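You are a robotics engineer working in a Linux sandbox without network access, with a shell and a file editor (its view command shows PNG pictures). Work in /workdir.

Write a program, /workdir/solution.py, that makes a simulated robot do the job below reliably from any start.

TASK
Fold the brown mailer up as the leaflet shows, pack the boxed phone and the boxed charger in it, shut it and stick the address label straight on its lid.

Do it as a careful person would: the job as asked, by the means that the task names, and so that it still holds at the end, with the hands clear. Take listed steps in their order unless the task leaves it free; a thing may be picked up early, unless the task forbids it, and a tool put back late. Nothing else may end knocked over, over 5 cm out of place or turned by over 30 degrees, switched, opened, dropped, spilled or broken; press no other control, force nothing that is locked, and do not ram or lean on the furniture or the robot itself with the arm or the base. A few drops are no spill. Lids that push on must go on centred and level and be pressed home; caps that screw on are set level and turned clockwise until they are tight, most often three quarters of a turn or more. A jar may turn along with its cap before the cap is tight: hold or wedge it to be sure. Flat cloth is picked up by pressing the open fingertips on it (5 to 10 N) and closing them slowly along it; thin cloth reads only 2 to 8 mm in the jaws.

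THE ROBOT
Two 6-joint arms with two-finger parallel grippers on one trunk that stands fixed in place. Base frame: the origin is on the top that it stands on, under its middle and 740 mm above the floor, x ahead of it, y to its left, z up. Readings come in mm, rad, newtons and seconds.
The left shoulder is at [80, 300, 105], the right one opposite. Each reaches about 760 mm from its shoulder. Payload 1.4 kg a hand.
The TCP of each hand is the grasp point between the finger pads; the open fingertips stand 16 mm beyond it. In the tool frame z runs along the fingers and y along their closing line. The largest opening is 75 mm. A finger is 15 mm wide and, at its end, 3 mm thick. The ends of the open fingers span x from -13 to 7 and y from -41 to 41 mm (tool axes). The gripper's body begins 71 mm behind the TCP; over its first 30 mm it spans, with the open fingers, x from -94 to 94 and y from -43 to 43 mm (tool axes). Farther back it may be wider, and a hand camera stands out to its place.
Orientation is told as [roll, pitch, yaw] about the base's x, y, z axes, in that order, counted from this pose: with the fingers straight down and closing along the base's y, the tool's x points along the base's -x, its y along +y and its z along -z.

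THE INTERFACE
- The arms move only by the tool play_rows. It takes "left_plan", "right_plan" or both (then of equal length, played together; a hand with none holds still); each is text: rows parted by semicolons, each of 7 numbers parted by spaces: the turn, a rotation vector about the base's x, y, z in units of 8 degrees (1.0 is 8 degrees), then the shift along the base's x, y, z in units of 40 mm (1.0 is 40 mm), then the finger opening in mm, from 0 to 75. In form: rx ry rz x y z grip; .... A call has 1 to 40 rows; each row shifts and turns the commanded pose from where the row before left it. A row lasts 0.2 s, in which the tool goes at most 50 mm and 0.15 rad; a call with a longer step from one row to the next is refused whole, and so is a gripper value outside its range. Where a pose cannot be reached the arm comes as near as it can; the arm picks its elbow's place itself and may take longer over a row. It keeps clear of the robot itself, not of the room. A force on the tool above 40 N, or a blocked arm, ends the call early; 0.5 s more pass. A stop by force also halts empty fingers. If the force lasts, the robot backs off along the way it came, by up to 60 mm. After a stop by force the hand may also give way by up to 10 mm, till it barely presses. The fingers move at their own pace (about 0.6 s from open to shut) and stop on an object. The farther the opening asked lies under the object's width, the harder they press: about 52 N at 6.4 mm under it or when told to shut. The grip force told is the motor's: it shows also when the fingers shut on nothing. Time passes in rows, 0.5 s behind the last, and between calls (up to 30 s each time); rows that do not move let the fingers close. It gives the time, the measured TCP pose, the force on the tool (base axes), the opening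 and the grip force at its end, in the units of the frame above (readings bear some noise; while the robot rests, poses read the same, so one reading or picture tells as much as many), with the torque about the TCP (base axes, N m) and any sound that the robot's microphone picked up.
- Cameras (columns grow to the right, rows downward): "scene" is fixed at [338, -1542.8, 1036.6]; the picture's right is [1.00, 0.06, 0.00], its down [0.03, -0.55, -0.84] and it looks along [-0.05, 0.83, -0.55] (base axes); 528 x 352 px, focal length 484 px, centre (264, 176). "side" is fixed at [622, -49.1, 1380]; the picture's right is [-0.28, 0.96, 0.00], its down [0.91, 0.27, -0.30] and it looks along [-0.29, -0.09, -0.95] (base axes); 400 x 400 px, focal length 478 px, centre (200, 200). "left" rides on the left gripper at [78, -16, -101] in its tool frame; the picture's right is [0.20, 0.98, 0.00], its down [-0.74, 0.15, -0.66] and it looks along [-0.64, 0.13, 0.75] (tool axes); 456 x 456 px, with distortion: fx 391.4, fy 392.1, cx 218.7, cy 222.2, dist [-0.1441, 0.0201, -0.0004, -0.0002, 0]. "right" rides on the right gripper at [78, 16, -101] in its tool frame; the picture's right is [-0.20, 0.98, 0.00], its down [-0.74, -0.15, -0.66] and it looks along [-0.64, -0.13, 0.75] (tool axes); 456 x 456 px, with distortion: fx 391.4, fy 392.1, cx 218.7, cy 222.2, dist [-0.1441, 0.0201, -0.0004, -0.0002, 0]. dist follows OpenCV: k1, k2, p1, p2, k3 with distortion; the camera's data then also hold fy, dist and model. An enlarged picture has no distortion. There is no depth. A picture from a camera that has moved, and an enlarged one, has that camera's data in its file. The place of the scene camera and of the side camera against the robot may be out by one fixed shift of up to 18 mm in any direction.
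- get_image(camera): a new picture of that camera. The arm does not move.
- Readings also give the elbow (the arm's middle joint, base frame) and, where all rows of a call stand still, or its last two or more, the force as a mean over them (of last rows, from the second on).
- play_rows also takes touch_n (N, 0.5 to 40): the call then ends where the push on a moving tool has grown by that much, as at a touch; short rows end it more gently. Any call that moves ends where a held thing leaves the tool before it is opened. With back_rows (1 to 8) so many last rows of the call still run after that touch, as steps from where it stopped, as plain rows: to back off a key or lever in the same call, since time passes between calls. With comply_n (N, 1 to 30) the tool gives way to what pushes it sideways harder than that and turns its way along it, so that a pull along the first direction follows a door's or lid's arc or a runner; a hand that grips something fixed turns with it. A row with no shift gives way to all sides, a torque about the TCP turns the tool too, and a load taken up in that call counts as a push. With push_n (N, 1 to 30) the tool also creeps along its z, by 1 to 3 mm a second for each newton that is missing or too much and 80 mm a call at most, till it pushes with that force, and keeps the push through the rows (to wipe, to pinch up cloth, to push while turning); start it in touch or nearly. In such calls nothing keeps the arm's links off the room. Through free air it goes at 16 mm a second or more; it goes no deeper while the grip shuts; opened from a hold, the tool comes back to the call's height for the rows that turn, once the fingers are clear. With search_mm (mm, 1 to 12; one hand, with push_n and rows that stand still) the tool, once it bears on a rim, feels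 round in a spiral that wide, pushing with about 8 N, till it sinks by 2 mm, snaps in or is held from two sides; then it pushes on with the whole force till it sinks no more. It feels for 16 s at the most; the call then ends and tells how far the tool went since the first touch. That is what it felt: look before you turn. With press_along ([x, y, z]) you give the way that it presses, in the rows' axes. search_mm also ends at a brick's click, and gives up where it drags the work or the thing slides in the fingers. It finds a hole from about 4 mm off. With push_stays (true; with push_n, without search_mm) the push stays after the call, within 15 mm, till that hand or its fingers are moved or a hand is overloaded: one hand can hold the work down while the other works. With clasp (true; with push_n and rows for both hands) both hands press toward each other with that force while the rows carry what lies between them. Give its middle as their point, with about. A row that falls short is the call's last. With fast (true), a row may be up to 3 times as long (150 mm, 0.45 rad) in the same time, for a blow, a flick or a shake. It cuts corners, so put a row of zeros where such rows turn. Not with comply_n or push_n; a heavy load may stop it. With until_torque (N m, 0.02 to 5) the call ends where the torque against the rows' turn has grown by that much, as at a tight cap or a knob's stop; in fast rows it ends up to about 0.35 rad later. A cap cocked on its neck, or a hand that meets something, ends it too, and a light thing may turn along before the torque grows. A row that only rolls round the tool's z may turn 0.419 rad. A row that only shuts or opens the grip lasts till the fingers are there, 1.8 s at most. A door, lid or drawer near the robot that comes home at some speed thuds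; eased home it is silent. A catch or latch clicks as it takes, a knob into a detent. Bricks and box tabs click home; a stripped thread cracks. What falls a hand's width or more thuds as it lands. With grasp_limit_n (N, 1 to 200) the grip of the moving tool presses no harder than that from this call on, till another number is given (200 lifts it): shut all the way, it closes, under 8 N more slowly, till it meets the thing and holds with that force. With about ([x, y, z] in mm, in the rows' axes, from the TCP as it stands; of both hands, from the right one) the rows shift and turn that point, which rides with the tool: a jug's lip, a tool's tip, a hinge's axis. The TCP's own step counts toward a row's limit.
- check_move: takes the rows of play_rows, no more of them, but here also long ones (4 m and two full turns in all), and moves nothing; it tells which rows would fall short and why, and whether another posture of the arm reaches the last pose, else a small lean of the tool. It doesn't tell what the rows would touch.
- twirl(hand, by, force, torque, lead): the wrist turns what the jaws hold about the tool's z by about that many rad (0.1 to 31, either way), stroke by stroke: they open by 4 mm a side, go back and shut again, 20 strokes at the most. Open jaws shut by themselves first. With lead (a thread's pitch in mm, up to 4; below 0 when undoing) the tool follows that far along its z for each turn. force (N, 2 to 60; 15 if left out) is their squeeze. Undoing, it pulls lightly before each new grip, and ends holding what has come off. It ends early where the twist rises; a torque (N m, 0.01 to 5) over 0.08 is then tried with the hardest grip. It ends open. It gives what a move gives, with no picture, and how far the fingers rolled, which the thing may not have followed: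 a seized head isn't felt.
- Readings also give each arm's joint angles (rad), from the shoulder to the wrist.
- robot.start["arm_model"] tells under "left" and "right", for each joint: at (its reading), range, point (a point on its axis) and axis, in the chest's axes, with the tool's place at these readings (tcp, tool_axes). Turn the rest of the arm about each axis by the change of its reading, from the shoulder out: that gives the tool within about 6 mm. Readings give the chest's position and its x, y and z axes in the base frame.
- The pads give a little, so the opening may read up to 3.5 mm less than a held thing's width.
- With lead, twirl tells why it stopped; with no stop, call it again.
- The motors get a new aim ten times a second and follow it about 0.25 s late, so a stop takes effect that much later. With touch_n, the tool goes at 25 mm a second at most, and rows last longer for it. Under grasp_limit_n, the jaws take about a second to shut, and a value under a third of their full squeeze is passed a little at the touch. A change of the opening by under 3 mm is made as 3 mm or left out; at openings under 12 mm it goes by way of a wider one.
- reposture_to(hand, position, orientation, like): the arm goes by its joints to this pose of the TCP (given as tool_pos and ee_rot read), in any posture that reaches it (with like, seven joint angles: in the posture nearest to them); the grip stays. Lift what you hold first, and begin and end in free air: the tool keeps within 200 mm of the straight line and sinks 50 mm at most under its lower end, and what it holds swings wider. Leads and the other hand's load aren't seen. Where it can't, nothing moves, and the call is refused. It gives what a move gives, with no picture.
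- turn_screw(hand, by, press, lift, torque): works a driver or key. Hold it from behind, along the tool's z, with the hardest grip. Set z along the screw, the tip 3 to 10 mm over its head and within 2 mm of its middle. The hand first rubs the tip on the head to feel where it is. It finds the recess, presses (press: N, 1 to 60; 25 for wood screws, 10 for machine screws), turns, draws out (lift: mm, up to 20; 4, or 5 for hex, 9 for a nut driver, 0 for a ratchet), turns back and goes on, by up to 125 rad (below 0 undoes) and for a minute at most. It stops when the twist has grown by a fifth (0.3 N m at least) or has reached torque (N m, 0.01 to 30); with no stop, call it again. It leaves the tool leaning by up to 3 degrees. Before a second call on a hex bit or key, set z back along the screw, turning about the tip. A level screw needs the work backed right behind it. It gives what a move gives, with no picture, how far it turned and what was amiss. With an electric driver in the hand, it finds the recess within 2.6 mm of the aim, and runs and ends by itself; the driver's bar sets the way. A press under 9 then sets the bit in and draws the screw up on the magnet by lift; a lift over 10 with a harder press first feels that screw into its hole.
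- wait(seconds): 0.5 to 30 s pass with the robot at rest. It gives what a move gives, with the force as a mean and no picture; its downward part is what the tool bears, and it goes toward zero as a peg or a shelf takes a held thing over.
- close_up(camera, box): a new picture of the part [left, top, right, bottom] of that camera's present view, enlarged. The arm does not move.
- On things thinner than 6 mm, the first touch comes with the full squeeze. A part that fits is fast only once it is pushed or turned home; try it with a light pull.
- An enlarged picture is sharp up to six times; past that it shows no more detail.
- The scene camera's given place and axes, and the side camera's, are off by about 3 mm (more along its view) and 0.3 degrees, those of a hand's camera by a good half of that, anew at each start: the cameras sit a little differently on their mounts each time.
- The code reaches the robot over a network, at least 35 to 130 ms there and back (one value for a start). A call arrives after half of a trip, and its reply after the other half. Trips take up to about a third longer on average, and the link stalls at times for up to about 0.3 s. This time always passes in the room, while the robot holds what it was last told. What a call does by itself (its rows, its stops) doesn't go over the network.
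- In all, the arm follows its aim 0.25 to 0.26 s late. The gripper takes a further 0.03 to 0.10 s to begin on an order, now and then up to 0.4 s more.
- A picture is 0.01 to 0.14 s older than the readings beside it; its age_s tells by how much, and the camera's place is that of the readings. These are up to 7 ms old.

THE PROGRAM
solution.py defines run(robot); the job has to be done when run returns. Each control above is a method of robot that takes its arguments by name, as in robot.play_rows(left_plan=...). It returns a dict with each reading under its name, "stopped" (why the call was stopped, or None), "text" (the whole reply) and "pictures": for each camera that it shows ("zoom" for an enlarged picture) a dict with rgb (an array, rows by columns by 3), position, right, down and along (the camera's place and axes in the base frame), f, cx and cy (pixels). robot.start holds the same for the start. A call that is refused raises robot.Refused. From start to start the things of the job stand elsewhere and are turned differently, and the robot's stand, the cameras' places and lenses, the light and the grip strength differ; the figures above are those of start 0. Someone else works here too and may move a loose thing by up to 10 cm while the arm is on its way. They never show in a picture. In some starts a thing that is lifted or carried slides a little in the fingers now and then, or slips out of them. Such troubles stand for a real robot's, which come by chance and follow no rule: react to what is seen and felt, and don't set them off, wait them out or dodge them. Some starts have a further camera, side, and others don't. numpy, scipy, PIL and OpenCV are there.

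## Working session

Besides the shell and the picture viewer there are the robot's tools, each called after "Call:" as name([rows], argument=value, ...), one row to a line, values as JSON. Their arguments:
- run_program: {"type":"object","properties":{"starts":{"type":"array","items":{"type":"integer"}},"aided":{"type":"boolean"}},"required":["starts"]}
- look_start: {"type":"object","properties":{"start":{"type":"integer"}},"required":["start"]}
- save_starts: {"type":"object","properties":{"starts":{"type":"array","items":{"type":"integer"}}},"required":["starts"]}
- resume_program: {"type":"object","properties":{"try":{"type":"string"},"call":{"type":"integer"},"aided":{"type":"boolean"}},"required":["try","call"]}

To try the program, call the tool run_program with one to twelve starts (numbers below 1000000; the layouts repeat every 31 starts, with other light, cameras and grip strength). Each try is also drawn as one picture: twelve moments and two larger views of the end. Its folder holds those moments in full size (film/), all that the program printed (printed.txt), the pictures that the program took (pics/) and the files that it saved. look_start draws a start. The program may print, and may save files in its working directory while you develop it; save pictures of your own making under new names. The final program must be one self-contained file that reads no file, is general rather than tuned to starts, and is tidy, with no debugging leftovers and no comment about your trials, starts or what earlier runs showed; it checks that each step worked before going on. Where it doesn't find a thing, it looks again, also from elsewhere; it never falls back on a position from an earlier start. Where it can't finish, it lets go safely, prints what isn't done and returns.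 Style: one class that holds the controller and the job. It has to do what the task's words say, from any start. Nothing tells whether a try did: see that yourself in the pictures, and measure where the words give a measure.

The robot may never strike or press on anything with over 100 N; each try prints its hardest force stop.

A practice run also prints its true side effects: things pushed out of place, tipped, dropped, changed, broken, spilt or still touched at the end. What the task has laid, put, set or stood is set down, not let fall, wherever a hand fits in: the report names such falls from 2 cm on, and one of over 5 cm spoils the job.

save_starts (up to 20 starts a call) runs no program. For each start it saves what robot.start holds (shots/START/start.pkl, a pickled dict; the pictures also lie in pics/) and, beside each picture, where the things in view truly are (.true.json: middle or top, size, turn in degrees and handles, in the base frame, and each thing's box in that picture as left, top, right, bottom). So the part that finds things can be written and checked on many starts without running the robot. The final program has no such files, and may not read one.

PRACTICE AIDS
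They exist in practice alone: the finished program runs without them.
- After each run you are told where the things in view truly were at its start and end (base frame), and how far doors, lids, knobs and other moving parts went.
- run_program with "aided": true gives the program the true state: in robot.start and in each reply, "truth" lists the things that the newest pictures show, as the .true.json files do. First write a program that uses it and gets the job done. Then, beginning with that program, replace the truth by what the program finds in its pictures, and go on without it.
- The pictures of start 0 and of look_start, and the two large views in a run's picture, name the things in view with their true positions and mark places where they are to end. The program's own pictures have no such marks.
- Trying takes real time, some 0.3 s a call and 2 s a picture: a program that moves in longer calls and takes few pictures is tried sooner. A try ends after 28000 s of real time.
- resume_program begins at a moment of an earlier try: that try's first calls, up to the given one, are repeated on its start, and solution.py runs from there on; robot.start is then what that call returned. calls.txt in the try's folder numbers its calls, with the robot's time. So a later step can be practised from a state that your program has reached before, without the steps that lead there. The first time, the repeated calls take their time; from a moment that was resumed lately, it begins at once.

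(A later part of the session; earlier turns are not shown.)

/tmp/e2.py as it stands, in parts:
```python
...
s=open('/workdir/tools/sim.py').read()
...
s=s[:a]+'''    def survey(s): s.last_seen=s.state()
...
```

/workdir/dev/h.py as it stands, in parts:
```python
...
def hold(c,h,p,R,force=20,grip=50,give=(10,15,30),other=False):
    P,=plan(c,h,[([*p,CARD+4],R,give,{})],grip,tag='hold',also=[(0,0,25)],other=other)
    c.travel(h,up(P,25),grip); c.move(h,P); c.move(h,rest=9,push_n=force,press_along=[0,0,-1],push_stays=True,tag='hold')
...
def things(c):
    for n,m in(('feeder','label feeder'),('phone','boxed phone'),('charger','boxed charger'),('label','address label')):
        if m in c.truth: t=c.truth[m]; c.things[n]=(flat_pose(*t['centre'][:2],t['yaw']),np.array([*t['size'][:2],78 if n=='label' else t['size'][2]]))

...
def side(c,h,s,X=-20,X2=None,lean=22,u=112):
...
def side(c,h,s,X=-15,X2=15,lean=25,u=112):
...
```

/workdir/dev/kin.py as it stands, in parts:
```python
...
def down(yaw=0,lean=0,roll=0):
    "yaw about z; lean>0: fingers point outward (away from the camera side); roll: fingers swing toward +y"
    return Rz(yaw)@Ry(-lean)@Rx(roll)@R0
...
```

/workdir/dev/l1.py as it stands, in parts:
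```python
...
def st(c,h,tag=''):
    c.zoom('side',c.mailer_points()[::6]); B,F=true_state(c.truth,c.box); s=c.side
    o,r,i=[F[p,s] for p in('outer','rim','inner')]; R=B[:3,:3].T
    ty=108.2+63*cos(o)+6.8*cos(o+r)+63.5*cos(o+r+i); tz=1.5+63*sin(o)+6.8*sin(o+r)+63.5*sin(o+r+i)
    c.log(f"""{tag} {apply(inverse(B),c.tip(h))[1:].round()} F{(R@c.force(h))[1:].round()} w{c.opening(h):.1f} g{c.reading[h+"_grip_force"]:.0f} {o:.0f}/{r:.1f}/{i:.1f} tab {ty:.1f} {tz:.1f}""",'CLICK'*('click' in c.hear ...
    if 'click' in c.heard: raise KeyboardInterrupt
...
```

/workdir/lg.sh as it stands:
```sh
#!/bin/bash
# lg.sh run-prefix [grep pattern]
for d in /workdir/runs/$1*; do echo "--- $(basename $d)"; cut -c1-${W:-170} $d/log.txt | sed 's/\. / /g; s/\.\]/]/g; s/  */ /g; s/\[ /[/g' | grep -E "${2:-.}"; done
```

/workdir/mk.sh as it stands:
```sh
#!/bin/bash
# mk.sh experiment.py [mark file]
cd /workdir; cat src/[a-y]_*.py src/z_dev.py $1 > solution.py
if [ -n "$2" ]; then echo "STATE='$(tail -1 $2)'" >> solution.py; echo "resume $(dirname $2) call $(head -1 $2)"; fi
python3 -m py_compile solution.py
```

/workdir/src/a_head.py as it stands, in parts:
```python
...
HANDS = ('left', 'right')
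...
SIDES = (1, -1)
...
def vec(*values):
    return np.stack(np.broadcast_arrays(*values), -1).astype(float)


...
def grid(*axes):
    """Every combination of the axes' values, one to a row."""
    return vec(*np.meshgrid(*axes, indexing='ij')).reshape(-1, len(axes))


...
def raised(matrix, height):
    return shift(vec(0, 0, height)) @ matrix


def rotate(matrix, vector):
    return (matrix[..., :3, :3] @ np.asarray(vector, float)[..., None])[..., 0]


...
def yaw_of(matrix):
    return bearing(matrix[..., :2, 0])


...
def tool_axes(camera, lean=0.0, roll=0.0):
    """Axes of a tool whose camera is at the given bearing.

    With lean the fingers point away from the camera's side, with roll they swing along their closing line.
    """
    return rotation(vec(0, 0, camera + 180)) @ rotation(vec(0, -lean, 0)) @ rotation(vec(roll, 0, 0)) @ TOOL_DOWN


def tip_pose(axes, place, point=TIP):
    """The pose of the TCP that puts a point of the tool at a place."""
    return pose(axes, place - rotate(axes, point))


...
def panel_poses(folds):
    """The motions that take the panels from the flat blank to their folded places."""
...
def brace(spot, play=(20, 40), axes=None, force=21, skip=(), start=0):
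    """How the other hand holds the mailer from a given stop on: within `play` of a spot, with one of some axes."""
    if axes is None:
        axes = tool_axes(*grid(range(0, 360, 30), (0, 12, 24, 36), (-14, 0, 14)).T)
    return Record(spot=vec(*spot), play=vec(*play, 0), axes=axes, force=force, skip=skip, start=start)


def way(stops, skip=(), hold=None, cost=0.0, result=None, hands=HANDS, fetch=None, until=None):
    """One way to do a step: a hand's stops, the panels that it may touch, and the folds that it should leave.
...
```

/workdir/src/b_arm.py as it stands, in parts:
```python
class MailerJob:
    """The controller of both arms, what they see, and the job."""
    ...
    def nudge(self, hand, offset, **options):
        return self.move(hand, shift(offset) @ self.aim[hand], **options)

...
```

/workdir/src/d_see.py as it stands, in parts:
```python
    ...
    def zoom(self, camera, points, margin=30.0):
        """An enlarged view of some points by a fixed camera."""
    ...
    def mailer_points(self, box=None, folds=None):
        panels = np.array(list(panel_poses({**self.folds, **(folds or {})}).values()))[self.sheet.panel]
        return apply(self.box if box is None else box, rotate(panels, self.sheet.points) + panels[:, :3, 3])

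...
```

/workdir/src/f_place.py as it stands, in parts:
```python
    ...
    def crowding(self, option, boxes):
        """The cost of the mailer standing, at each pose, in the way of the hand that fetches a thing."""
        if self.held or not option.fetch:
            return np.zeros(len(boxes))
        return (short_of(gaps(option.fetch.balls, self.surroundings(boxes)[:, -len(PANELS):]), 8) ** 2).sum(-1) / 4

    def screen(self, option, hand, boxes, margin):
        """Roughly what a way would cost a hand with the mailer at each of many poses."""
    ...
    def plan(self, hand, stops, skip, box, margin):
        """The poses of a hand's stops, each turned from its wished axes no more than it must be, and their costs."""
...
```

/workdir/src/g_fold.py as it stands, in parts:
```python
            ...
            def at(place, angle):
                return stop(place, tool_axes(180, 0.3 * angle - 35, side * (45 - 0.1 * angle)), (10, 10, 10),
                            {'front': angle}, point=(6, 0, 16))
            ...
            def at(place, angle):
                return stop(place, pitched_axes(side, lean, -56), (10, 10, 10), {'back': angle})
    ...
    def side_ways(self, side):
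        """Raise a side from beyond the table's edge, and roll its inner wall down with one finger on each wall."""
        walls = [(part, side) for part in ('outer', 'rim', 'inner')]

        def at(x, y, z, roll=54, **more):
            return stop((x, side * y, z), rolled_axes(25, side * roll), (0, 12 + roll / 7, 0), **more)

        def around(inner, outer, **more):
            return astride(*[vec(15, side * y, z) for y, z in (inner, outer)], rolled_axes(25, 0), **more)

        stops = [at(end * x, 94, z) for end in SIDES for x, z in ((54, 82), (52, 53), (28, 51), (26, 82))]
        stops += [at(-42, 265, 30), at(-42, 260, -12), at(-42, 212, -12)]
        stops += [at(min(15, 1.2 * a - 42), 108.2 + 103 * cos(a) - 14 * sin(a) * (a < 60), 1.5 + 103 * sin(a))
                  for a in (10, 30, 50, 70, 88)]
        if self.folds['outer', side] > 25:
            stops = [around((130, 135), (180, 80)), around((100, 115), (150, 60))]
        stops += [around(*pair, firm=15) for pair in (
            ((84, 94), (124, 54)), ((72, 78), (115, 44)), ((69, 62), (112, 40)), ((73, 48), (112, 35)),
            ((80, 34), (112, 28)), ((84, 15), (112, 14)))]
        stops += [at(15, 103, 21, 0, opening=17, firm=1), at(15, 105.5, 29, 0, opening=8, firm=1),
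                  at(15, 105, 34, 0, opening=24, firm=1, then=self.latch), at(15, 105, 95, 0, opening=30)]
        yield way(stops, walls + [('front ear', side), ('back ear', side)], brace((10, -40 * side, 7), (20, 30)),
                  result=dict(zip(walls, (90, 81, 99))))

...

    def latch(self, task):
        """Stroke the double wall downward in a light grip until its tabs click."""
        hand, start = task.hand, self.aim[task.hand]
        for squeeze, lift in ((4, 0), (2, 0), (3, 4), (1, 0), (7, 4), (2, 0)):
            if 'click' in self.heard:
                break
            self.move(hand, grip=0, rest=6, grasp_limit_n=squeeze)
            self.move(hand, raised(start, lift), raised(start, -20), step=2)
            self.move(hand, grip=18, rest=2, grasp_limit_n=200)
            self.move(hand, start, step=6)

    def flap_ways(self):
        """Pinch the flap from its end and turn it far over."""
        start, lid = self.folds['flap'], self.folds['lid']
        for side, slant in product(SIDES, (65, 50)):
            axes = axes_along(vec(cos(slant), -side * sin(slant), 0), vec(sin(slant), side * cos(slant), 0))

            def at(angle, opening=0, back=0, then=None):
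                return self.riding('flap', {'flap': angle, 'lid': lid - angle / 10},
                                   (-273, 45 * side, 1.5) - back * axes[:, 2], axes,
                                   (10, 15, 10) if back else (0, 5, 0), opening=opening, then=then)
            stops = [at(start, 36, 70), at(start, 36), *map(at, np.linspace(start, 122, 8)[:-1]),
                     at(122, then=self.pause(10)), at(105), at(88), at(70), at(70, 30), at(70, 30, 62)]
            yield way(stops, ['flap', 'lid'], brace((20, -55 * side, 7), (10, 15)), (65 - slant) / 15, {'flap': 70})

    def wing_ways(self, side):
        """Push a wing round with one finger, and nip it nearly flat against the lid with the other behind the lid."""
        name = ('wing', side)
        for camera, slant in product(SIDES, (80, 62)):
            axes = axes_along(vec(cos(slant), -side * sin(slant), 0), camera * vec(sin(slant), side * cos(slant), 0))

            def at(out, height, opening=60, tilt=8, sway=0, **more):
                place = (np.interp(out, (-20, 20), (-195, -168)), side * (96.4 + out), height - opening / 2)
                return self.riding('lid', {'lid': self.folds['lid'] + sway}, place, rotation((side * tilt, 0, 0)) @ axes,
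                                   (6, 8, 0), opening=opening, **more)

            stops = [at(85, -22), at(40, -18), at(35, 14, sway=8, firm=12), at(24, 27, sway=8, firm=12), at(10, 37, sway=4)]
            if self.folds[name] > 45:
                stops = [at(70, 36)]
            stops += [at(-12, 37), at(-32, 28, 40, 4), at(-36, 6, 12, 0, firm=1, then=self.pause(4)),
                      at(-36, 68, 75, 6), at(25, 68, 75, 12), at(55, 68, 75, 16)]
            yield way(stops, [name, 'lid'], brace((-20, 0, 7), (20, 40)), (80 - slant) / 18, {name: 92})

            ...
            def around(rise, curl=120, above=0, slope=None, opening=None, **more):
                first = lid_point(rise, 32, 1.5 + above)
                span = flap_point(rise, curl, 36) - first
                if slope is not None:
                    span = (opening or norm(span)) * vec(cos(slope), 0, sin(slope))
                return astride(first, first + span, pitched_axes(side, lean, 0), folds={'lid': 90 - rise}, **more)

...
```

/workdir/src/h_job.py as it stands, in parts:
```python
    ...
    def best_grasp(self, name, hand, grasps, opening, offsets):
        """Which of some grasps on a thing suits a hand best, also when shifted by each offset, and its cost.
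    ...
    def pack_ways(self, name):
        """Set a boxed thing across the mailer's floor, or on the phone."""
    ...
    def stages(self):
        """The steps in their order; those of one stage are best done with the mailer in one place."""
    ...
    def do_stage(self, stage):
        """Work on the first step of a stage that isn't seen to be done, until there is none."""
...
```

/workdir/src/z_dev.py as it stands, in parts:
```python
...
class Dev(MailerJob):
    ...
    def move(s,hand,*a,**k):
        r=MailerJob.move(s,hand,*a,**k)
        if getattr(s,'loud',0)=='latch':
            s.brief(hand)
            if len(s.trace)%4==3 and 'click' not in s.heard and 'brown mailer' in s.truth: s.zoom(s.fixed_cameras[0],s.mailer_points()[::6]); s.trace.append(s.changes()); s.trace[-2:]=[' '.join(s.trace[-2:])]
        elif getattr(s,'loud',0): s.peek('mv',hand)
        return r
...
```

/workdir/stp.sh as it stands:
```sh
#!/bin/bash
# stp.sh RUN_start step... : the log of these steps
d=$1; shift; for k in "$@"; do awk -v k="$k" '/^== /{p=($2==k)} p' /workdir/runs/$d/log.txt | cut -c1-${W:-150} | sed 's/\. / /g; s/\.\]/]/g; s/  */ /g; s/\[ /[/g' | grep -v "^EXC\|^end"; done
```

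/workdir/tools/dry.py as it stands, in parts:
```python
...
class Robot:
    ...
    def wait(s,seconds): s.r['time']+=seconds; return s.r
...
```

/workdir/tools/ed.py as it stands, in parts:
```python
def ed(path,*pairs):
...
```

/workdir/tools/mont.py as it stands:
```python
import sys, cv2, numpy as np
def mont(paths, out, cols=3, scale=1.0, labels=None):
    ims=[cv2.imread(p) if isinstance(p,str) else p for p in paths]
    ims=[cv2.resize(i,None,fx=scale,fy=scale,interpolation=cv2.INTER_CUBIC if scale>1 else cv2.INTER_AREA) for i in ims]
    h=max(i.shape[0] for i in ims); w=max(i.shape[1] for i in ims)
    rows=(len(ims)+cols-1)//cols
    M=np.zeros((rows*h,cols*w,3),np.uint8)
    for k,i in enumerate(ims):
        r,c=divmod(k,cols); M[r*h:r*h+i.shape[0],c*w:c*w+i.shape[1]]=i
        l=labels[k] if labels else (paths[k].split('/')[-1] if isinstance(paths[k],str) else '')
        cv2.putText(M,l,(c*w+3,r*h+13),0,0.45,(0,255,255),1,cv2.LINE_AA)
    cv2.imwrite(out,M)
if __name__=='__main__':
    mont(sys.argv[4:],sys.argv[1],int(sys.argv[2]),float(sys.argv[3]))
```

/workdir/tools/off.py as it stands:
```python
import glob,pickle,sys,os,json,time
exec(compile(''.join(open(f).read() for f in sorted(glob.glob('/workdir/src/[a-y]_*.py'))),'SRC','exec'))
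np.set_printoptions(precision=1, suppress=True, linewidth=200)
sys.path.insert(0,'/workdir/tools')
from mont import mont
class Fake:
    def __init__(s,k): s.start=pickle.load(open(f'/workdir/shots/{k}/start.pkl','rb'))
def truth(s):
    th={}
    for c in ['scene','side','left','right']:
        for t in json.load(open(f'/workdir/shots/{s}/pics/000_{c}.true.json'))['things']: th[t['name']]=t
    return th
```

```bash
cd /workdir && cat runs/096*/log.txt | cut -c1-150; tail -22 runs/096*/solution.py | grep -v STATE | cut -c1-200; for r in 097 098; do echo $r; cat runs/$r*/log.txt | cut -c1-130; done
```

```text
(84,94)(124,54) [-102.   76.] F[-1.  2.] w56.8 91/36.5/10.7 tab 56.0 112.4 
(84,78)(114,50) [-97.  65.] F[-1.  5.] w41.6 91/56.5/10.9 tab 43.0 92.0 
(91,68)(111,50) [-100.   61.] F[-6. 10.] w27.6 90/68.9/15.9 tab 38.4 72.5 
   >> #223 565s stopped in row 2 (left hand): the held thing left the tool
(94,57)(110,46) [-101.   53.] F[-8. 15.] w20.4 91/82.5/52.7 tab 56.5 19.7 
(95,51)(110,43) [-101.   51.] F[-10.  20.] w17.6 91/87.7/60.3 tab 67.7 10.5 
sq [-101.   51.] F[-10.  20.] w17.6 91/88.3/59.9 tab 67.8 10.3 
dn [-101.   44.] F[-11.  23.] w18.2 91/89.8/58.8 tab 68.2 9.9 
dn [-100.   40.] F[-13.  26.] w21.2 91/91.7/56.4 tab 67.8 10.0 
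dn [-99.  35.] F[-13.  24.] w23.8 90/92.9/58.9 tab 71.3 7.9 
wait [-100.   35.] F[-11.  23.] w24.2 90/94.0/57.8 tab 71.4 7.7 
   >> #243 588s stopped in row 5 (left hand): the held thing left the tool
(88,30)(111,28) [-98.  29.] F[4. 1.] w22.8 89/94.9/66.2 tab 80.9 4.3 
roll [-99.  27.] F[-4.  3.] w23.4 89/95.0/66.9 tab 81.7 4.0 
hard [-105.   27.] F[-5.  5.] w8.8 90/68.8/111.2 tab 101.8 3.4 
6N [-105.   27.] F[0. 6.] w9.6 90/73.4/106.8 tab 101.9 2.9 
   >> #254 598s heard: click, click
dn [-106.   19.] F[-1. 10.] w10.0 90/79.8/100.5 tab 101.8 2.2 CLICK
EXC KeyboardInterrupt() exp:2084>st:2059
end #255 598s real 98 cpu 1
def exp(c):
    h='left'; P=setup(c,h,-1); c.grip[h]=0
    go(c,h,[((84,94),(124,54)),((84,78),(114,50)),((91,68),(111,50)),((94,57),(110,46)),((95,51),(110,43))])
    c.anchor(h)
    c.move(h,grip=0,rest=6,grasp_limit_n=10); st(c,h,'sq')
    for k in range(3):
        c.nudge(h,vec(0,0,-7),step=2); st(c,h,'dn')
    c.wait(5); st(c,h,'wait')
    c.move(h,grip=24,rest=2,grasp_limit_n=200); c.anchor(h)
    go(c,h,[((88,30),(111,28))])
    G=lambda z,roll: c.box@tip_pose(rolled_axes(25,roll),vec(15,-106,z))
    c.move(h,G(24,4),step=4); st(c,h,'roll')
    c.move(h,grip=0,rest=3); st(c,h,'hard')
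    c.move(h,grip=0,rest=4,grasp_limit_n=6); st(c,h,'6N')
    c.move(h,G(12,4),step=2); st(c,h,'dn')
    c.move(h,grip=0,rest=4,grasp_limit_n=4); st(c,h,'4N')
    c.move(h,grip=24,rest=2,grasp_limit_n=200); st(c,h,'open')
    c.anchor(h); to(c,h,105,76,24); to(c,h,101,74,0)
    for k in range(7):
        if not c.nudge(h,vec(0,0,-4),step=2): break
        st(c,h,f'p{k}')
097
hard [-105.   32.] F[-2.  1.] w9.2 90/66.8/113.1 tab 101.8 3.6 
load [-106.   31.] F[ 1. 11.] w9.2 90/66.7/113.2 tab 101.8 3.6 
6N [-106.   31.] F[ 1. 11.] w9.2 90/66.7/113.2 tab 101.8 3.6 
dn [-106.   26.] F[-3. 26.] w9.0 90/66.9/113.0 tab 101.8 3.6 
open [-105.   12.] F[-0.  6.] w24.0 90/66.7/104.9 tab 92.7 4.5 
hard [-104.   41.] F[-0. -1.] w9.0 90/63.2/116.5 tab 101.8 4.0 
load [-105.   40.] F[1. 8.] w9.0 90/62.9/116.8 tab 101.8 4.1 
9N [-104.   40.] F[1. 7.] w9.0 90/62.9/116.8 tab 101.8 4.1 
dn [-105.   36.] F[-2. 24.] w8.8 90/62.9/116.8 tab 101.8 4.1 
open [-105.   25.] F[-0.  6.] w24.0 89/64.5/105.4 tab 91.0 5.1 
hard [-105.   48.] F[-1.  0.] w8.8 90/61.5/118.2 tab 101.9 4.2 
load [-105.   46.] F[1. 8.] w8.8 90/61.2/118.4 tab 101.8 4.2 
12N [-105.   46.] F[1. 9.] w8.8 90/61.2/118.4 tab 101.8 4.2 
dn [-104.   43.] F[-2. 24.] w8.8 90/61.2/118.4 tab 101.8 4.2 
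open [-105.   30.] F[0. 5.] w23.8 89/64.1/104.7 tab 89.8 5.4 
to 105 76 24 [-107.   73.] F[-1. -0.] w23.8 78/44.5/71.0 tab 56.2 54.3 
to 101 74 0 [-103.   73.] F[-2. -1.] w0.0 55/43.8/70.1 tab 81.2 72.1 
p0 [-102.   71.] F[0. 6.] w0.0 55/44.4/71.4 tab 80.2 69.8 
p1 [-101.   70.] F[-2.  6.] w0.0 58/44.3/71.4 tab 77.3 68.6 
p2 [-98.  69.] F[ 2. 13.] w0.0 61/44.0/71.4 tab 73.6 67.2 
p3 [-96.  68.] F[ 1. 16.] w0.0 64/43.8/71.5 tab 70.5 65.5 
p4 [-94.  67.] F[-0. 18.] w0.0 65/43.7/71.5 tab 68.8 64.6 
p5 [-93.  66.] F[-0. 22.] w0.0 67/43.6/71.5 tab 66.7 63.4 
p6 [-92.  63.] F[ 0. 25.] w0.0 68/43.6/71.4 tab 65.5 62.6 
end #266 627s real 104 cpu 2
098
hard [-105.   30.] F[-4.  1.] w8.8 g53 90/66.9/113.0 tab 101.8 3.6 
6N [-105.   29.] F[-1.  8.] w9.6 g9 90/66.4/113.5 tab 101.8 3.7 
dn [-107.   20.] F[-0. 13.] w10.4 g9 90/66.6/113.3 tab 101.8 3.7 
hard [-104.   27.] F[-4. -0.] w8.8 g54 90/64.1/115.7 tab 101.8 3.9 
4N [-105.   26.] F[1. 6.] w9.6 g7 90/64.0/115.8 tab 101.8 3.9 
dn [-106.   17.] F[-1.  9.] w10.0 g6 90/64.4/115.4 tab 101.8 3.9 
hard [-104.   27.] F[-4. -1.] w8.8 g55 90/62.4/117.3 tab 101.8 4.1 
9N [-105.   26.] F[-0.  5.] w9.4 g11 90/62.8/116.9 tab 101.8 4.1 
dn [-106.   21.] F[-2. 17.] w10.0 g12 90/64.3/115.4 tab 101.7 3.9 
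hard [-104.   26.] F[-4. -0.] w8.8 g54 90/62.1/117.6 tab 101.8 4.1 
2N [-105.   25.] F[2. 5.] w9.6 g7 90/62.3/117.4 tab 101.8 4.1 
dn [-105.   16.] F[-1.  8.] w10.0 g4 90/63.4/116.3 tab 101.8 4.0 
hard [-105.   26.] F[-3. -0.] w8.8 g54 90/62.3/117.5 tab 101.9 4.1 
12N [-105.   26.] F[0. 5.] w9.2 g14 90/62.1/117.5 tab 101.7 4.1 
dn [-107.   22.] F[-0. 20.] w9.6 g15 90/63.3/116.4 tab 101.8 4.0 
end #256 625s real 87 cpu 1
```

```bash
cd /workdir && cp -r src old/src_ctx10 && for d in shots/*/; do ls $d/pics 2>/dev/null | grep -c "side.png"; done | sort | uniq -c; cat tools/ed.py; cat tools/sim.py | head -80; cat /tmp/d1.py
```

```text
     31 1
def ed(path,*pairs):
    p='/workdir/src/'+path; s=open(p).read()
    for a,b in zip(pairs[::2],pairs[1::2]):
        if isinstance(a,tuple):
            i=s.index(a[0]); j=s.index(a[1],i) if a[1] else len(s); s=s[:i]+b+s[j:]
        else:
            assert s.count(a)>=1,(path,a); s=s.replace(a,b)
    open(p,'w').write(s)
# planning-only simulation: python3 tools/sim.py K...
exec(open('/workdir/tools/off.py').read())
WALL={0:632,4:728,6:780,13:636,19:540,21:648,30:572,7:480}
def xyy(M): return np.r_[M[:2,3],yaw_of(M)].round()
class Sim(MailerJob):
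    def __init__(s,k):
        super().__init__(Fake(k)); t=truth(k); m=t['brown mailer']; s.k=k; s.out=[]
        s.box=flat_pose(*m['centre'][:2],wrap(m['yaw']-90,180)); s.edge={6:365,15:365,13:398}.get(k,410); s.wall=WALL.get(k,436)
        for n,q,d in(('phone','boxed phone',0),('charger','boxed charger',0),('label','address label',90)):
            x=t[q]; s.things[n]=flat_pose(*x['centre'][:2],x['yaw']-d+90*(n!='label' and x['size'][1]>x['size'][0]))
        s.things['feeder']=s.things['label']@shift((-LABEL_ON_FEEDER,0,0))
    def survey(s): s.last_seen=s.state()
    def look(s,touched=()): pass
    def carry(s,grips,boxes): s.box=boxes[-1]; s.out.append(f'C{"".join(h[0] for h in grips)}{xyy(s.box)}'); return True
    def follow(s,task):
        if s.name.endswith('down'): s.finished.add('rubbing')
        s.heard='click'; s.folds.update(task.way.result); s.out.append(f'{s.name}:{task.hand[0]}{task.cost:.0f}'); s.last=task
    def pack(s,name,task): s.follow(task); s.finished.add(name); del s.things[name]
    def label(s,task): s.follow(task); s.label_place=flat_pose(0,20,0)
    def back_off(s): pass
    def attempt(s,step,later):
        s.name=''.join(w[:2] for w in step.name.split() if w not in('the','a','an','in','on','wall'))+'down'*step.name.endswith('down'); MailerJob.attempt(s,step,later)
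Fake.Refused=KeyError if 0 else type('Refused',(Exception,),{})
if __name__=='__main__':
  for k in map(int,sys.argv[1:]):
    c=Sim(k); t=time.time()
    try: c.work()
    except RuntimeError as e: c.out.append(f'!!{c.name} {e}')
    print(k,f'{time.time()-t:.0f}s',' '.join(c.out).replace('.','').replace('[ ','[').replace('  ',' ').replace('  ',' '),flush=True)
import sys; k=int(sys.argv[1]); sys.argv=sys.argv[:1]
exec(open('/workdir/tools/sim.py').read().split("if __name__")[0])
class D(Sim):
    def attempt(s,step,later):
        s.st=step; s.lt=later; Sim.attempt(s,step,later)
c=D(k); c.work(); step=c.st; print(xyy(c.box),{n:xyy(f) for n,f in c.things.items()},c.edge,c.wall)
ways=step.ways(); print(len(ways))
for w in ways:
  for h in w.hands:
    print(h,round(w.cost,1),'crowd',c.crowding(w,c.box[None]),[c.screen(w,h,c.box[None],m) for m in(5,8)],*[c.plan(h,w.stops,w.skip,c.box,m)[1] for m in(5,8)])
for m in (3,5,6,8): print(m,c.best_task(ways,c.box,m).cost)
if step.thing:
    for hand,lean in product(HANDS,(0,-10,10,-20,20,30)):
        along, end = grid((10, 0, 20, -10), SIDES).T
        grasps = tip_pose(tool_axes(90 - 90 * end, lean), vec(along * end, 0, 5)); print(hand,lean,c.best_grasp(step.thing,hand,grasps,75,[(0,0,55)])[1].round(1),end='; ')
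```

```bash
cd /workdir && W=170 ./stp.sh 087_start176 11 12 13 14 15 16 17 18 | head -70
```

```text
== 11 fold the flap #366 787s
#366 787s do l cost 0.0/0.0 hold [20 55 7] z [0 0 -1]
 T#383 839s [306 -123 -159] lid=-39 flap=70
== 12 fold a wing #384 842s
#384 842s carry r[66 55 36] to [306 -4 171]
 T#394 862s [305 -3 171] 
#394 862s do r cost 0.9/0.0 hold [-20 -0 7] z [-0.2 0.1 -1 ]
 >> #413 903s the left forearm leant on something, up to 6 N
 T#418 910s [313 13 157] lid=-9 flap=33 w+=12
== 13 fold the flap #419 913s
#419 913s do l cost 0.9/0.0 hold [20 55 7] z [-0.2 -0.1 -1 ]
 T#436 974s [313 13 157] flap=71
== 14 fold a wing #437 977s
#437 977s carry r[66 55 36] to [312 -197 17]
 T#449 1004s [316 -201 18] 
#449 1004s do l cost 1.1/0.0 hold [-0 0 7] z [-0.2 0 -1 ]
 T#475 1054s [315 -201 18] w+=97
== 15 fold a wing #476 1058s
#476 1058s carry r[66 -55 36] to [359 -292 -112]
 T#487 1083s [355 -291 -111] 
#487 1083s do l cost 17.4/1.0 hold [0 -20 7] z [-0.3 0.1 -0.9]
 T#512 1134s [355 -289 -110] w-=97(-7)
== 16 pack the phone #513 1138s
#513 1138s carry r[66 -55 36] to [310 -20 30]
 T#526 1182s [308 -15 29] 
 at #530 1187s True [1.1 0.5 0.6
#535 1196s do r cost 0.8/0.2
 T#545 1214s [308 -15 29] 
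== 17 pack the charger #546 1217s
 SETBACK #546 1217s RuntimeError('the arms find no way to do it') attempt:1848>require:324
 T#549 1233s [308 -15 29] 
 SETBACK #549 1233s RuntimeError('the arms find no way to do it') attempt:1848>require:324
 T#552 1251s [308 -15 29] 
 SETBACK #552 1251s RuntimeError('the arms find no way to do it') attempt:1848>require:324
 T#554 1251s [308 -15 29] 
 SETBACK #554 1251s RuntimeError('the arms find no way to do it') attempt:1848>require:324
 T#556 1251s [308 -15 29] 
 SETBACK #556 1251s RuntimeError('the arms find no way to do it') attempt:1848>require:324
 T#558 1251s [308 -15 29] 
 SETBACK #558 1251s RuntimeError('the arms find no way to do it') attempt:1848>require:324
 T#560 1251s [308 -15 29] 
 SETBACK #560 1251s RuntimeError('the arms find no way to do it') attempt:1848>require:324
 T#562 1251s [308 -15 29] 
 SETBACK #562 1251s RuntimeError('the arms find no way to do it') attempt:1848>require:324
 T#564 1251s [308 -15 29] 
NOTE Giving up: cannot pack the charger: the arms find no way to do it.
NOTE Not done: packing the charger, shutting the mailer, sticking the label on straight.
```

```bash
cd /workdir && cat tools/off.py | head -40; cat > /tmp/ld.py <<'E'
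exec(open('/workdir/tools/off.py').read())
import pickle, zlib, base64
def load(path,k):
    c=MailerJob(Fake(k)); st=pickle.loads(zlib.decompress(base64.b64decode(open(path).read().split('\n')[1])))
    st.pop('cameras'); c.__dict__.update(st); return c
def xyy(M): return np.r_[M[:2,3],yaw_of(M)].round()
E
cat > /tmp/a1.py <<'E'
exec(open('/tmp/ld.py').read())
c=load('/workdir/runs/087_start176/mark_17.txt',21)
print(xyy(c.box),{n:xyy(f) for n,f in c.things.items()},c.edge,c.wall,c.folds)
ways=list(c.pack_ways('charger')); print(len(ways))
name='charger'
for hand,lean in product(HANDS,(0,-10,10,-20,20,30,40)):
    roll, along, end = grid((0, -10, 10), (10, 0, 20, -10), SIDES).T
    grasps = tip_pose(tool_axes(90 - 90 * end, lean, roll), vec(along * end, 0, 5))
    print(hand,lean,c.best_grasp(name,hand,grasps,65,[(0,0,55)])[1].round(1),end='; ')
for w in ways:
  for h in w.hands:
    print(h,round(w.cost,1),'crowd',c.crowding(w,c.box[None]),[c.screen(w,h,c.box[None],m) for m in(5,8)],*[c.plan(h,w.stops,w.skip,c.box,m)[1].round() for m in(5,8)])
E
python3 /tmp/a1.py
```

```text
import glob,pickle,sys,os,json,time
exec(compile(''.join(open(f).read() for f in sorted(glob.glob('/workdir/src/[a-y]_*.py'))),'SRC','exec'))
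np.set_printoptions(precision=1, suppress=True, linewidth=200)
sys.path.insert(0,'/workdir/tools')
from mont import mont
class Fake:
    def __init__(s,k): s.start=pickle.load(open(f'/workdir/shots/{k}/start.pkl','rb'))
def truth(s):
    th={}
    for c in ['scene','side','left','right']:
        for t in json.load(open(f'/workdir/shots/{s}/pics/000_{c}.true.json'))['things']: th[t['name']]=t
    return th
[308. -15.  29.] {'charger': array([ 169., -389.,   99.]), 'label': array([326., 293.,  -4.]), 'feeder': array([288., 296.,  -4.])} 414.21887321860504 634.3850841262108 {'front': np.float64(90.0), 'back': np.float64(90.0), 'lid': np.float64(-8.450046083560952), 'flap': np.float64(70.16077497941123), ('front ear', 1): np.float64(90.0), ('back ear', 1): np.float64(90.0), ('wing', 1): np.float64(93.73455192092986), ('outer', 1): np.float64(90.0), ('rim', 1): np.float64(81.0), ('inner', 1): np.float64(99.0), ('front ear', -1): np.float64(90.0), ('back ear', -1): np.float64(90.0), ('wing', -1): np.float64(96.4591821333786), ('outer', -1): np.float64(90.0), ('rim', -1): np.float64(81.0), ('inner', -1): np.float64(99.0)}
6
left 0 18745.6; left -10 8806.5; left 10 26810.0; left -20 3620.2; left 20 14312.7; left 30 6015.9; left 40 1507.2; right 0 4.9; right -10 1.3; right 10 28.4; right -20 0.4; right 20 80.1; right 30 468.8; right 40 500.4; right 4.9 crowd [0.] [array([4.9]), array([5.6])] [ 2.  2. 95.  8.  1.] [ 15.   3. 149.  21.   1.]
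right 4.9 crowd [0.] [array([4.9]), array([6.8])] [ 2.  2. 78.  7.  0.] [  4.   3. 136.  14.   1.]
right 2.0 crowd [0.] [array([2.]), array([2.])] [ 7. 18. 61. 46. 19.] [ 35.  43. 119.  92.  44.]
right 2.0 crowd [0.] [array([3.]), array([82.7])] [ 2. 47. 75. 51.  2.] [  6. 106. 130. 102.   3.]
right 1.8 crowd [0.] [array([1.8]), array([2.9])] [ 6. 27. 92. 63. 21.] [ 31.  59. 188. 111.  47.]
right 1.8 crowd [0.] [array([58.8]), array([236.4])] [ 3. 79. 89. 67.  3.] [  4. 163. 183. 150.   4.]
```

```bash
cd /workdir && sed -n 394,420p runs/087_start176/calls.txt | cut -c1-150; ls runs/087_start176/pics | awk -F_ '$1>=385 && $1<=420'; cat tools/pk.py; ls runs/087_start176/film
```

```text
394 862.0 s close_up
395 864.3 s play_rows
396 869.3 s play_rows
397 870.1 s play_rows
398 870.1 s close_up
399 872.1 s play_rows
400 873.9 s play_rows
401 875.7 s play_rows
402 877.5 s play_rows
403 882.1 s play_rows
404 883.9 s play_rows
405 886.5 s play_rows
406 887.5 s play_rows
407 889.0 s play_rows
408 890.0 s play_rows
409 890.7 s play_rows
410 893.1 s play_rows
411 894.3 s play_rows
412 898.8 s wait
413 902.8 s play_rows
414 904.4 s play_rows
415 909.4 s play_rows
416 910.2 s play_rows
417 910.3 s close_up
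418 910.4 s close_up
419 913.4 s wait
420 925.4 s play_rows
393_zoom.json
393_zoom.png
398_zoom.json
398_zoom.png
411_zoom.json
411_zoom.png
412_zoom.json
412_zoom.png
416_zoom.json
416_zoom.png
# pk.py RUN n1 n2 ... : montage of the recorded views at these calls
import sys,pickle,glob,cv2
sys.path.insert(0,'/workdir/tools'); from mont import mont
d=glob.glob('/workdir/runs/'+sys.argv[1]+'*')[0]; R=pickle.load(open(d+'/rec.pkl','rb')); ims=[];L=[]
for n in sys.argv[2:]:
    r=min(R,key=lambda r:abs(r['n']-int(n))); ims.append(cv2.imdecode(r['pic']['rgb'],1)); L.append(f"{r['n']} {r['cam']}")
ims=[cv2.resize(i,None,fx=420/i.shape[0],fy=420/i.shape[0],interpolation=cv2.INTER_AREA) for i in ims]
mont(ims,'/workdir/view/a.png',min(3,len(ims)),1.0,L)
00_0s.png
01_47s.png
02_84s.png
03_148s.png
04_220s.png
05_310s.png
06_443s.png
07_616s.png
08_814s.png
09_1011s.png
10_1187s.png
11_1353s.png
```

```bash
cd /workdir && python3 tools/pk.py 087_start176 393 398 417 418
```

```text
(no output)
```

View /workdir/view/a.png

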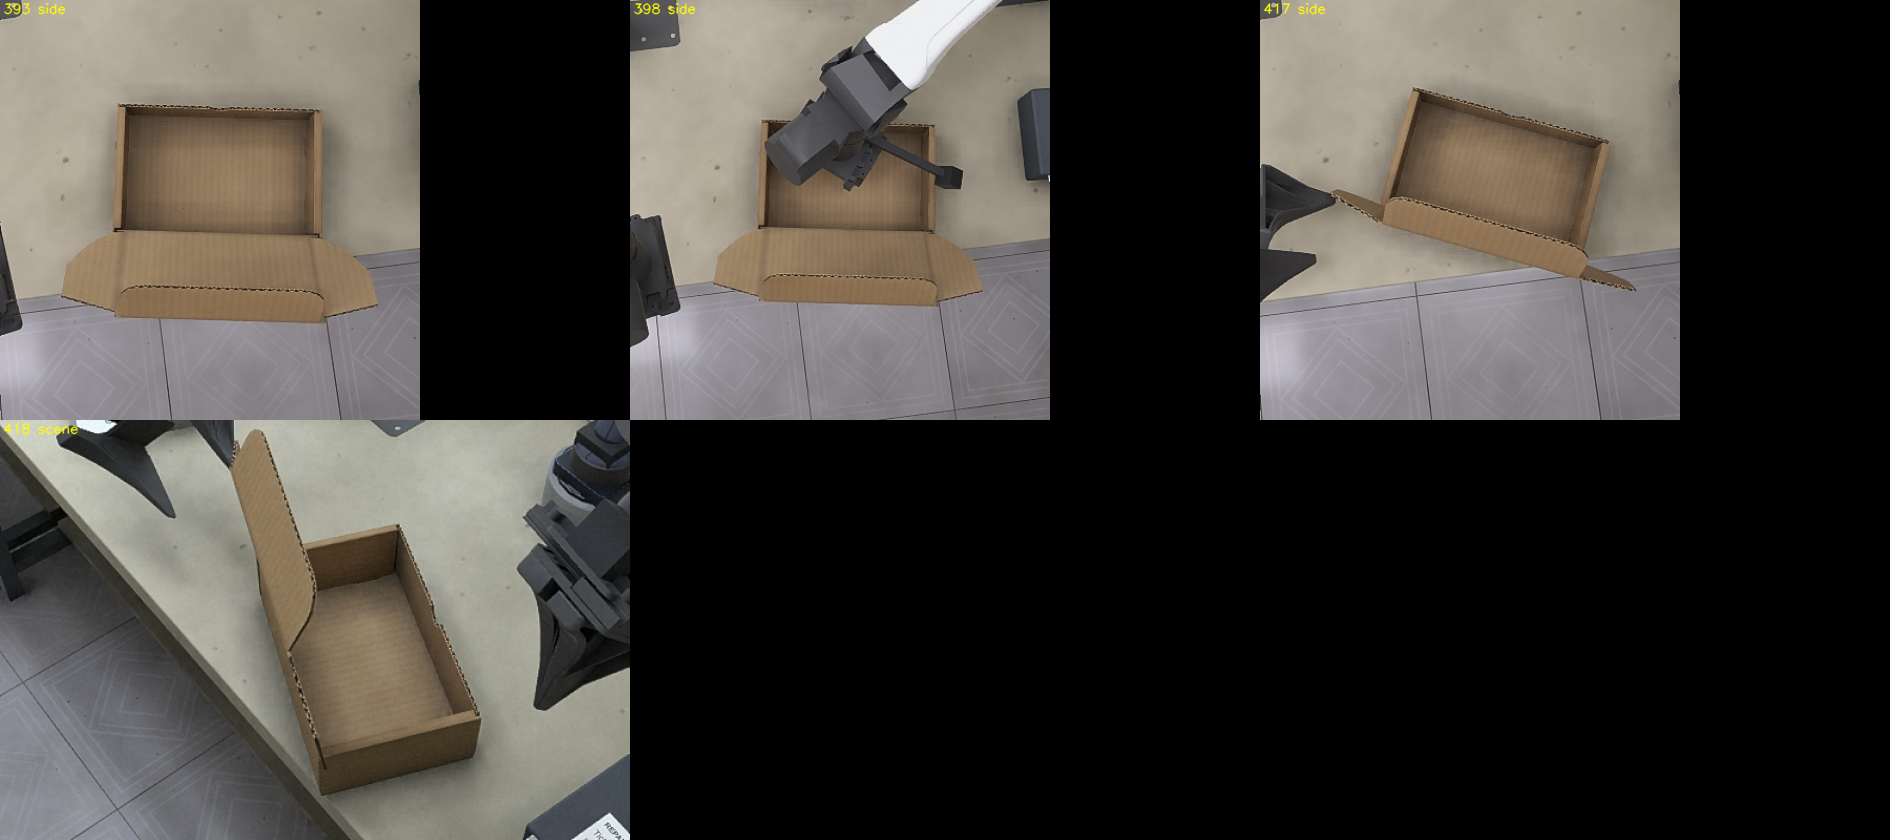

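```bash
cd /workdir && for d in runs/08[0-7]*; do awk -v d=$(basename $d) '/^== /{p=($3" "$4" "$5=="fold a wing")} p&&/ do /{n++} p&&/(>>|SETBACK|skid|hold F)/{print d, substr($0,1,130)} p&&/^  T/&&/w[+-]=/{w=w" "$0} END{}' $d/log.txt; done | sed 's/  */ /g' | head -40; for d in runs/08[0-7]*; do awk -v d=$(basename $d) '/^== /{p=($3" "$4" "$5=="fold a wing")} p&&/ do /{c=$4 $6; q=1} p&&q&&/^  T/{q=0; s=$0; sub(/.*\] /,"",s); w=w" | "c" "s} END{if(w)print d,w}' $d/log.txt; done
```

```text
086_start128 >> #438 978s stopped in row 3 (left hand): the held thing left the tool
087_start162 >> #506 1176s left hand out of reach: row 17 (row 17: the arm would meet the other arm; short by 7.0 mm and 0.035 rad)
087_start162 >> #507 1177s right hand out of reach: row 4 (row 4: the arm would meet the other arm; short by 9.0 mm and 0.0 rad)
087_start162 >> #508 1178s left hand out of reach: row 4 (row 4: the arm would meet the other arm; short by 6.0 mm and 0.017 rad)
087_start162 >> #509 1180s right hand out of reach: row 5 (row 5: the arm would meet the other arm; short by 7.0 mm and 0.0 rad)
087_start176 >> #413 903s the left forearm leant on something, up to 6 N
086_start124  | r2.2/0.0 w+=98 | l1.7/0.0 w-=96
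086_start125  | r1.2/0.0 flap=67 w+=96 | l2.0/0.0 w-=96
086_start128  | r1.0/0.0 lid=-33 w+=96 | l6.3/1.0 w-=102
086_start129  | r1.2/0.0 flap=66 w+=96 | l1.1/0.0 w-=97
086_start134  | r2.9/1.0 w+=98 | l4.0/1.0 w-=96
087_start155  | r1.2/0.0 lid=-30 w+=95 | l1.5/0.0 lid=-27 w-=97
087_start156  | r1.2/0.0 w+=96 | l3.3/0.0 w-=99
087_start158  | r1.3/0.0 flap=65 w+=98 | l1.8/0.0 w-=96
087_start159  | r1.2/0.0 w+=96 | l1.5/0.0 w-=95
087_start161  | r4.5/0.0 w+=96(-7) | r0.7/0.0 w-=98
087_start162  | r2.6/1.0 lid=-30 w+=98 | l3.9/1.0 lid=-11 flap=43 w-=28 | l3.0/0.0 w-=97
087_start163  | r1.2/0.0 w+=97 | l1.7/0.0 w-=95
087_start167  | r1.3/0.0 lid=-37 w+=95 | l1.3/0.0 flap=67 w-=97
087_start176  | r0.9/0.0 lid=-9 flap=33 w+=12 | l1.1/0.0 w+=97 | l17.4/1.0 w-=97(-7)
```

```bash
cd /workdir && W=150 ./stp.sh 087_start162 11 12 13 16 17 18
```

```text
== 11 fold the flap #369 843s
#369 843s carry r[66 55 36] to [276 -75 -179]
 T#379 864s [273 -75 -180] 
#379 864s do l cost 0.3/0.0 hold [20 63 7] z [0 0 -1]
 T#394 910s [274 -76 180] err [-1 3 -0] lid=-33 flap=71
== 12 fold a wing #395 914s
#395 914s do r cost 2.6/1.0 hold [-20 -0 7] z [-0.2 0.1 -1 ]
 T#419 968s [275 -75 -179] lid=-30 w+=98
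== 13 fold a wing #420 971s
#420 971s do l cost 3.9/1.0 hold [-20 20 7] z [-0.2 -0.1 -1 ]
 T#445 1022s [275 -83 -169] lid=-11 flap=43 w-=28
== 16 pack the phone #514 1190s
#514 1190s carry r[66 -55 36] to [362 -23 -20]
 T#526 1239s [365 -23 -21] 
 at #531 1245s True [2.6 0.6 0.7
#537 1255s do r cost 0.9/0.9
 T#547 1273s [365 -23 -21] 
== 17 pack the charger #548 1276s
 at #552 1290s True [2.6 -1.8 0.5 moved [-3.9 -0.4 -3.1]
#556 1298s do r cost 0.7/0.7
 T#566 1316s [365 -23 -21] 
== 18 shut the lid #567 1319s
#567 1319s do r cost 3.1/2.3 hold [-70 0 36] z [0.6 0 -0.8]
 T#576 1350s [365 -23 -21] lid=48 flap=66
#576 1350s do r cost 3.1/2.3 hold [-70 -0 36] z [0.6 0 -0.8]
 T#602 1395s [362 -22 -22] lid=92 flap=88 w+=98(-9)
```

```bash
cd /workdir && cat > /tmp/e.py <<'E'
exec(open('/workdir/tools/ed.py').read())
ed('g_fold.py',
("        stops += [around(*pair, firm=15) for pair in (","        yield way(stops, walls"),
'''        stops += [around(inner, outer, firm=15) for inner, outer in (
            ((84, 94), (124, 54)), ((84, 78), (114, 50)), ((91, 68), (111, 50)), ((94, 57), (110, 46)))]
        stops += [around((95, 51), (110, 43), firm=15, then=self.crease_rim), around((88, 30), (111, 28), firm=5),
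                  at(15, 105.5, 27, -5, opening=24, firm=1, then=self.latch), at(15, 105, 95, 0, opening=30)]
''',
("    def latch(self, task):","    def flap_ways"),
'''    def crease_rim(self, task):
        """Wedge the fingers down over a double wall, so that it keeps its fold at the top and not further down."""
        self.move(task.hand, grip=0, rest=6, grasp_limit_n=10)
        if self.nudge(task.hand, vec(0, 0, -18), step=2):
            self.wait(5)
        self.move(task.hand, grip=24, grasp_limit_n=200)

    def latch(self, task):
        """Squeeze a double wall until its tabs are over their slots, then ease the grip and stroke it down."""
        hand, start = task.hand, self.aim[task.hand]
        for depth, squeeze in ((0, 6), (3, 3)):
            if 'click' in self.heard:
                break
            self.move(hand, raised(start, depth), step=4)
            self.move(hand, raised(start, depth - 8), grip=0, step=2)
            self.move(hand, rest=4, grasp_limit_n=squeeze)
            if 'click' not in self.heard:
                self.move(hand, raised(start, -18), step=2)
            self.move(hand, grip=24, rest=2, grasp_limit_n=200)

''')
E
python3 /tmp/e.py; cat > dev/w1.py <<'E'
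PEEK=1; ALL=(12,); LAST=12; TRIES=1
def exp(c):
    c.k=11
    for st in c.stages():
        if st[0].name=='fold the flap': c.do_stage(st)
E
sed -n '/def stages/,/def attempt/p' src/h_job.py | head -5; cat dev/y4.py; ./mk.sh dev/w1.py runs/087_start176/mark_12.txt
```

```text
    def stages(self):
        """The steps in their order; those of one stage are best done with the mailer in one place."""
        def step(name, ways, done, run=self.follow, weight=5, thing=None):
            return Record(name=name, ways=lambda: list(ways()), done=done, run=run, weight=weight, thing=thing,
                          tries=0, moves=0)
PEEK=0; TRIES=6
resume runs/087_start176 call 384
```

Call:
resume_program(try="087_start176", call=384, aided=true)

```text
start 176: the program ran to its end; ended at 927 s after 50 calls; force stops 1, the hardest at 40 N; side effects: none; picture: runs/101_start176/film.png
truly, at the start (base frame, mm): brown mailer middle [249.0, 18.0, 2.0], turned 117.0 degrees; boxed phone middle [289.0, -396.0, 9.0], turned -22.0 degrees; brown mailer inside top [245.0, 16.0, 3.0], turned 117.0 degrees; boxed charger middle [171.0, -386.0, 10.0], turned -81.0 degrees; address label middle [326.0, 293.0, 75.0], turned 87.0 degrees; label feeder middle [288.0, 295.0, 38.0], turned 87.0 degrees; brown mailer left inner wall middle [342.0, -169.0, 2.0], turned to 0.0 degrees (shut 90.0, open 0.0); brown mailer right front ear middle [275.0, 182.0, 2.0], turned to -0.0 degrees (shut 90.0, open 0.0); brown mailer left wall top middle [327.0, -138.0, 2.0], turned to 0.0 degrees (shut 90.0, open 0.0); brown mailer left outer wall middle [312.0, -107.0, 2.0], turned to 0.0 degrees (shut 90.0, open 0.0); brown mailer left back ear middle [223.0, -146.0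, 2.0], turned to 0.0 degrees (shut 90.0, open 0.0); brown mailer left front ear middle [396.0, -59.0, 2.0], turned to -0.0 degrees (shut 90.0, open 0.0); brown mailer front wall middle [337.0, 62.0, 2.0], turned to 0.0 degrees (shut 90.0, open 0.0); brown mailer right wall top middle [171.0, 175.0, 2.0], turned to 0.0 degrees (shut 90.0, open 0.0); brown mailer right inner wall middle [156.0, 205.0, 2.0], turned to 0.0 degrees (shut 90.0, open 0.0); brown mailer right outer wall middle [187.0, 143.0, 2.0], turned to 0.0 degrees (shut 90.0, open 0.0)
truly, at the end (base frame, mm): brown mailer middle [309.0, -2.0, 2.0], turned -96.0 degrees; boxed phone middle [289.0, -396.0, 9.0], turned -22.0 degrees; brown mailer inside top [313.0, -3.0, 3.0], turned -96.0 degrees; boxed charger middle [171.0, -386.0, 10.0], turned -81.0 degrees; address label middle [326.0, 293.0, 75.0], turned 87.0 degrees; brown mailer right lid wing middle [381.0, -106.0, 133.0], turned to 95.9 degrees (shut 90.0, open 0.0); brown mailer right wall top middle [297.0, -107.0, 65.0], turned to 79.9 degrees (shut 90.0, open 0.0); brown mailer right back ear middle [333.0, -111.0, 32.0], turned to 89.6 degrees (shut 90.0, open 0.0); brown mailer right outer wall middle [297.0, -110.0, 33.0], turned to 89.7 degrees (shut 90.0, open 0.0); brown mailer right inner wall middle [298.0, -103.0, 35.0], turned to 99.3 degrees (shut 90.0, open 0.0); brown mailer right front ear middle [261.0, -103.0, 32.0], turned to 89.7 degrees (shut 90.0, open 0.0); brown mailer lid middle [410.0, -14.0, 119.0], turned to -33.1 degrees (shut 90.0, open 0.0); brown mailer back wall middle [375.0, -10.0, 33.0], turned to 90.3 degrees (shut 90.0, open 0.0); brown mailer tuck flap middle [428.0, -16.0, 196.0], turned to 70.0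 degrees (shut 90.0, open 0.0); brown mailer front wall middle [243.0, 5.0, 33.0], turned to 90.0 degrees (shut 90.0, open 0.0); brown mailer left lid wing middle [424.0, 106.0, 121.0], turned to 0.6 degrees (shut 90.0, open 0.0)
truly, parts that move: brown mailer left inner wall turns from 90 (shut) to 0 (open) degrees: 0 at the start, 0 to 110.2 on the way, 98.5 at the end; brown mailer right front ear turns from 90 (shut) to 0 (open) degrees: -0 at the start, -71.7 to 166.8 on the way, 89.7 at the end; brown mailer left wall top turns from 90 (shut) to 0 (open) degrees: 0 at the start, 0 to 99.1 on the way, 80.8 at the end; brown mailer left outer wall turns from 90 (shut) to 0 (open) degrees: 0 at the start, -0.1 to 90.4 on the way, 89.6 at the end; brown mailer left back ear turns from 90 (shut) to 0 (open) degrees: 0 at the start, -74.6 to 144.4 on the way, 89.6 at the end; brown mailer left front ear turns from 90 (shut) to 0 (open) degrees: -0 at the start, -71.7 to 157 on the way, 89.6 at the end; brown mailer front wall turns from 90 (shut) to 0 (open) degrees: 0 at the start, 0 to 159 on the way, 90 at the end; brown mailer right wall top turns from 90 (shut) to 0 (open) degrees: 0 at the start, 0 to 98.9 on the way, 79.9 at the end
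```

```bash
cd /workdir; W=150 ./lg.sh 101
```

```text
--- 101_start176
== 12 fold a wing #385 848s
#385 848s carry r[66 55 36] to [306 -4 171]
 T#396 872s [304 -5 171] 
#396 872s do r cost 0.9/0.0 hold [-20 0 7] z [-0.2 0.1 -1 ]
 hold F [-6.1 0.1 21.1]
 #407 895s s1 r[-130 136 64] lag[0 1 -1] F[-4 2 -1] w60 
 #411 899s s2 r[-102 132 87] lag[7 -2 6] F[-5 3 -4] w60 back=91 w+=15
 #414 901s s3 r[-91 121 95] lag[9 -3 7] F[-6 3 -3] w60 w+=42
 #416 902s s4 r[-92 109 97] lag[4 -3 8] F[1 4 -2] w60 box[-3 -2 1] w+=66
 #418 904s s5 r[-102 84 112] lag[2 0 3] F[2 3 -0] w60 box[-7 -3 3] lid=-32 w+=110
 #420 905s s6 r[-103 64 119] lag[0 0 1] F[3 2 1] w40 box[-7 -3 3] lid=-38 w+=131
 #423 911s s7 r[-110 59 115] lag[1 2 -0] F[-0 1 -1] w11 box[-8 -3 3] w+=166
 #425 912s s8 r[-87 59 135] lag[1 1 -2] F[-4 -1 -1] w75 box[-8 -3 3] lid=-36 w+=96
 #427 915s s9 r[-70 121 113] lag[1 1 -0] F[-4 -0 -2] w75 box[-8 -3 3]
 #429 916s s10 r[-68 150 115] lag[-0 1 -2] F[1 -1 -3] w75 box[-8 -3 3]
 T#433 923s [309 -2 174] lid=-33 w+=96
== 13 fold a wing #434 927s
EXC KeyboardInterrupt() exp:2065>do_stage:1875>attempt:2049
end #434 927s real 108 cpu 16
```

```bash
cd /workdir && cat > /tmp/e.py <<'E'
exec(open('/workdir/tools/ed.py').read())
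ed('g_fold.py',
"at(-36, 68, 75, 6), at(25, 68, 75, 12), at(55, 68, 75, 16)]","at(-32, 28, 40, 4), at(-5, 34), at(30, 34), at(70, 34)]",
"brace((-20, 0, 7), (20, 40))","brace((-25, 30 * side, 7), (15, 40))")
E
python3 /tmp/e.py; cat > dev/w1.py <<'E'
PEEK=1; ALL=(12,13); LAST=13; TRIES=1
OFF=dict(out=-4,x=-5)
old=Dev.wing_ways
def wing_ways(s,side):
    for w in old(s,side):
        if side==1:
            for at in w.stops[:6]: at.place+=rotate(panel_poses(s.folds)['lid'],vec(OFF['x'],side*OFF['out'],0))
        else: w.hold.force=7
        yield w
Dev.wing_ways=wing_ways
def peek(s,tag,hand,old=Dev.peek):
    s.zoom('scene',s.mailer_points()[::6]); old(s,tag,hand)
Dev.peek=peek
def exp(c):
    c.k=11
    for st in c.stages():
        if st[0].name=='fold the flap': c.do_stage(st)
E
./mk.sh dev/w1.py runs/087_start176/mark_12.txt
```

```text
resume runs/087_start176 call 384
```

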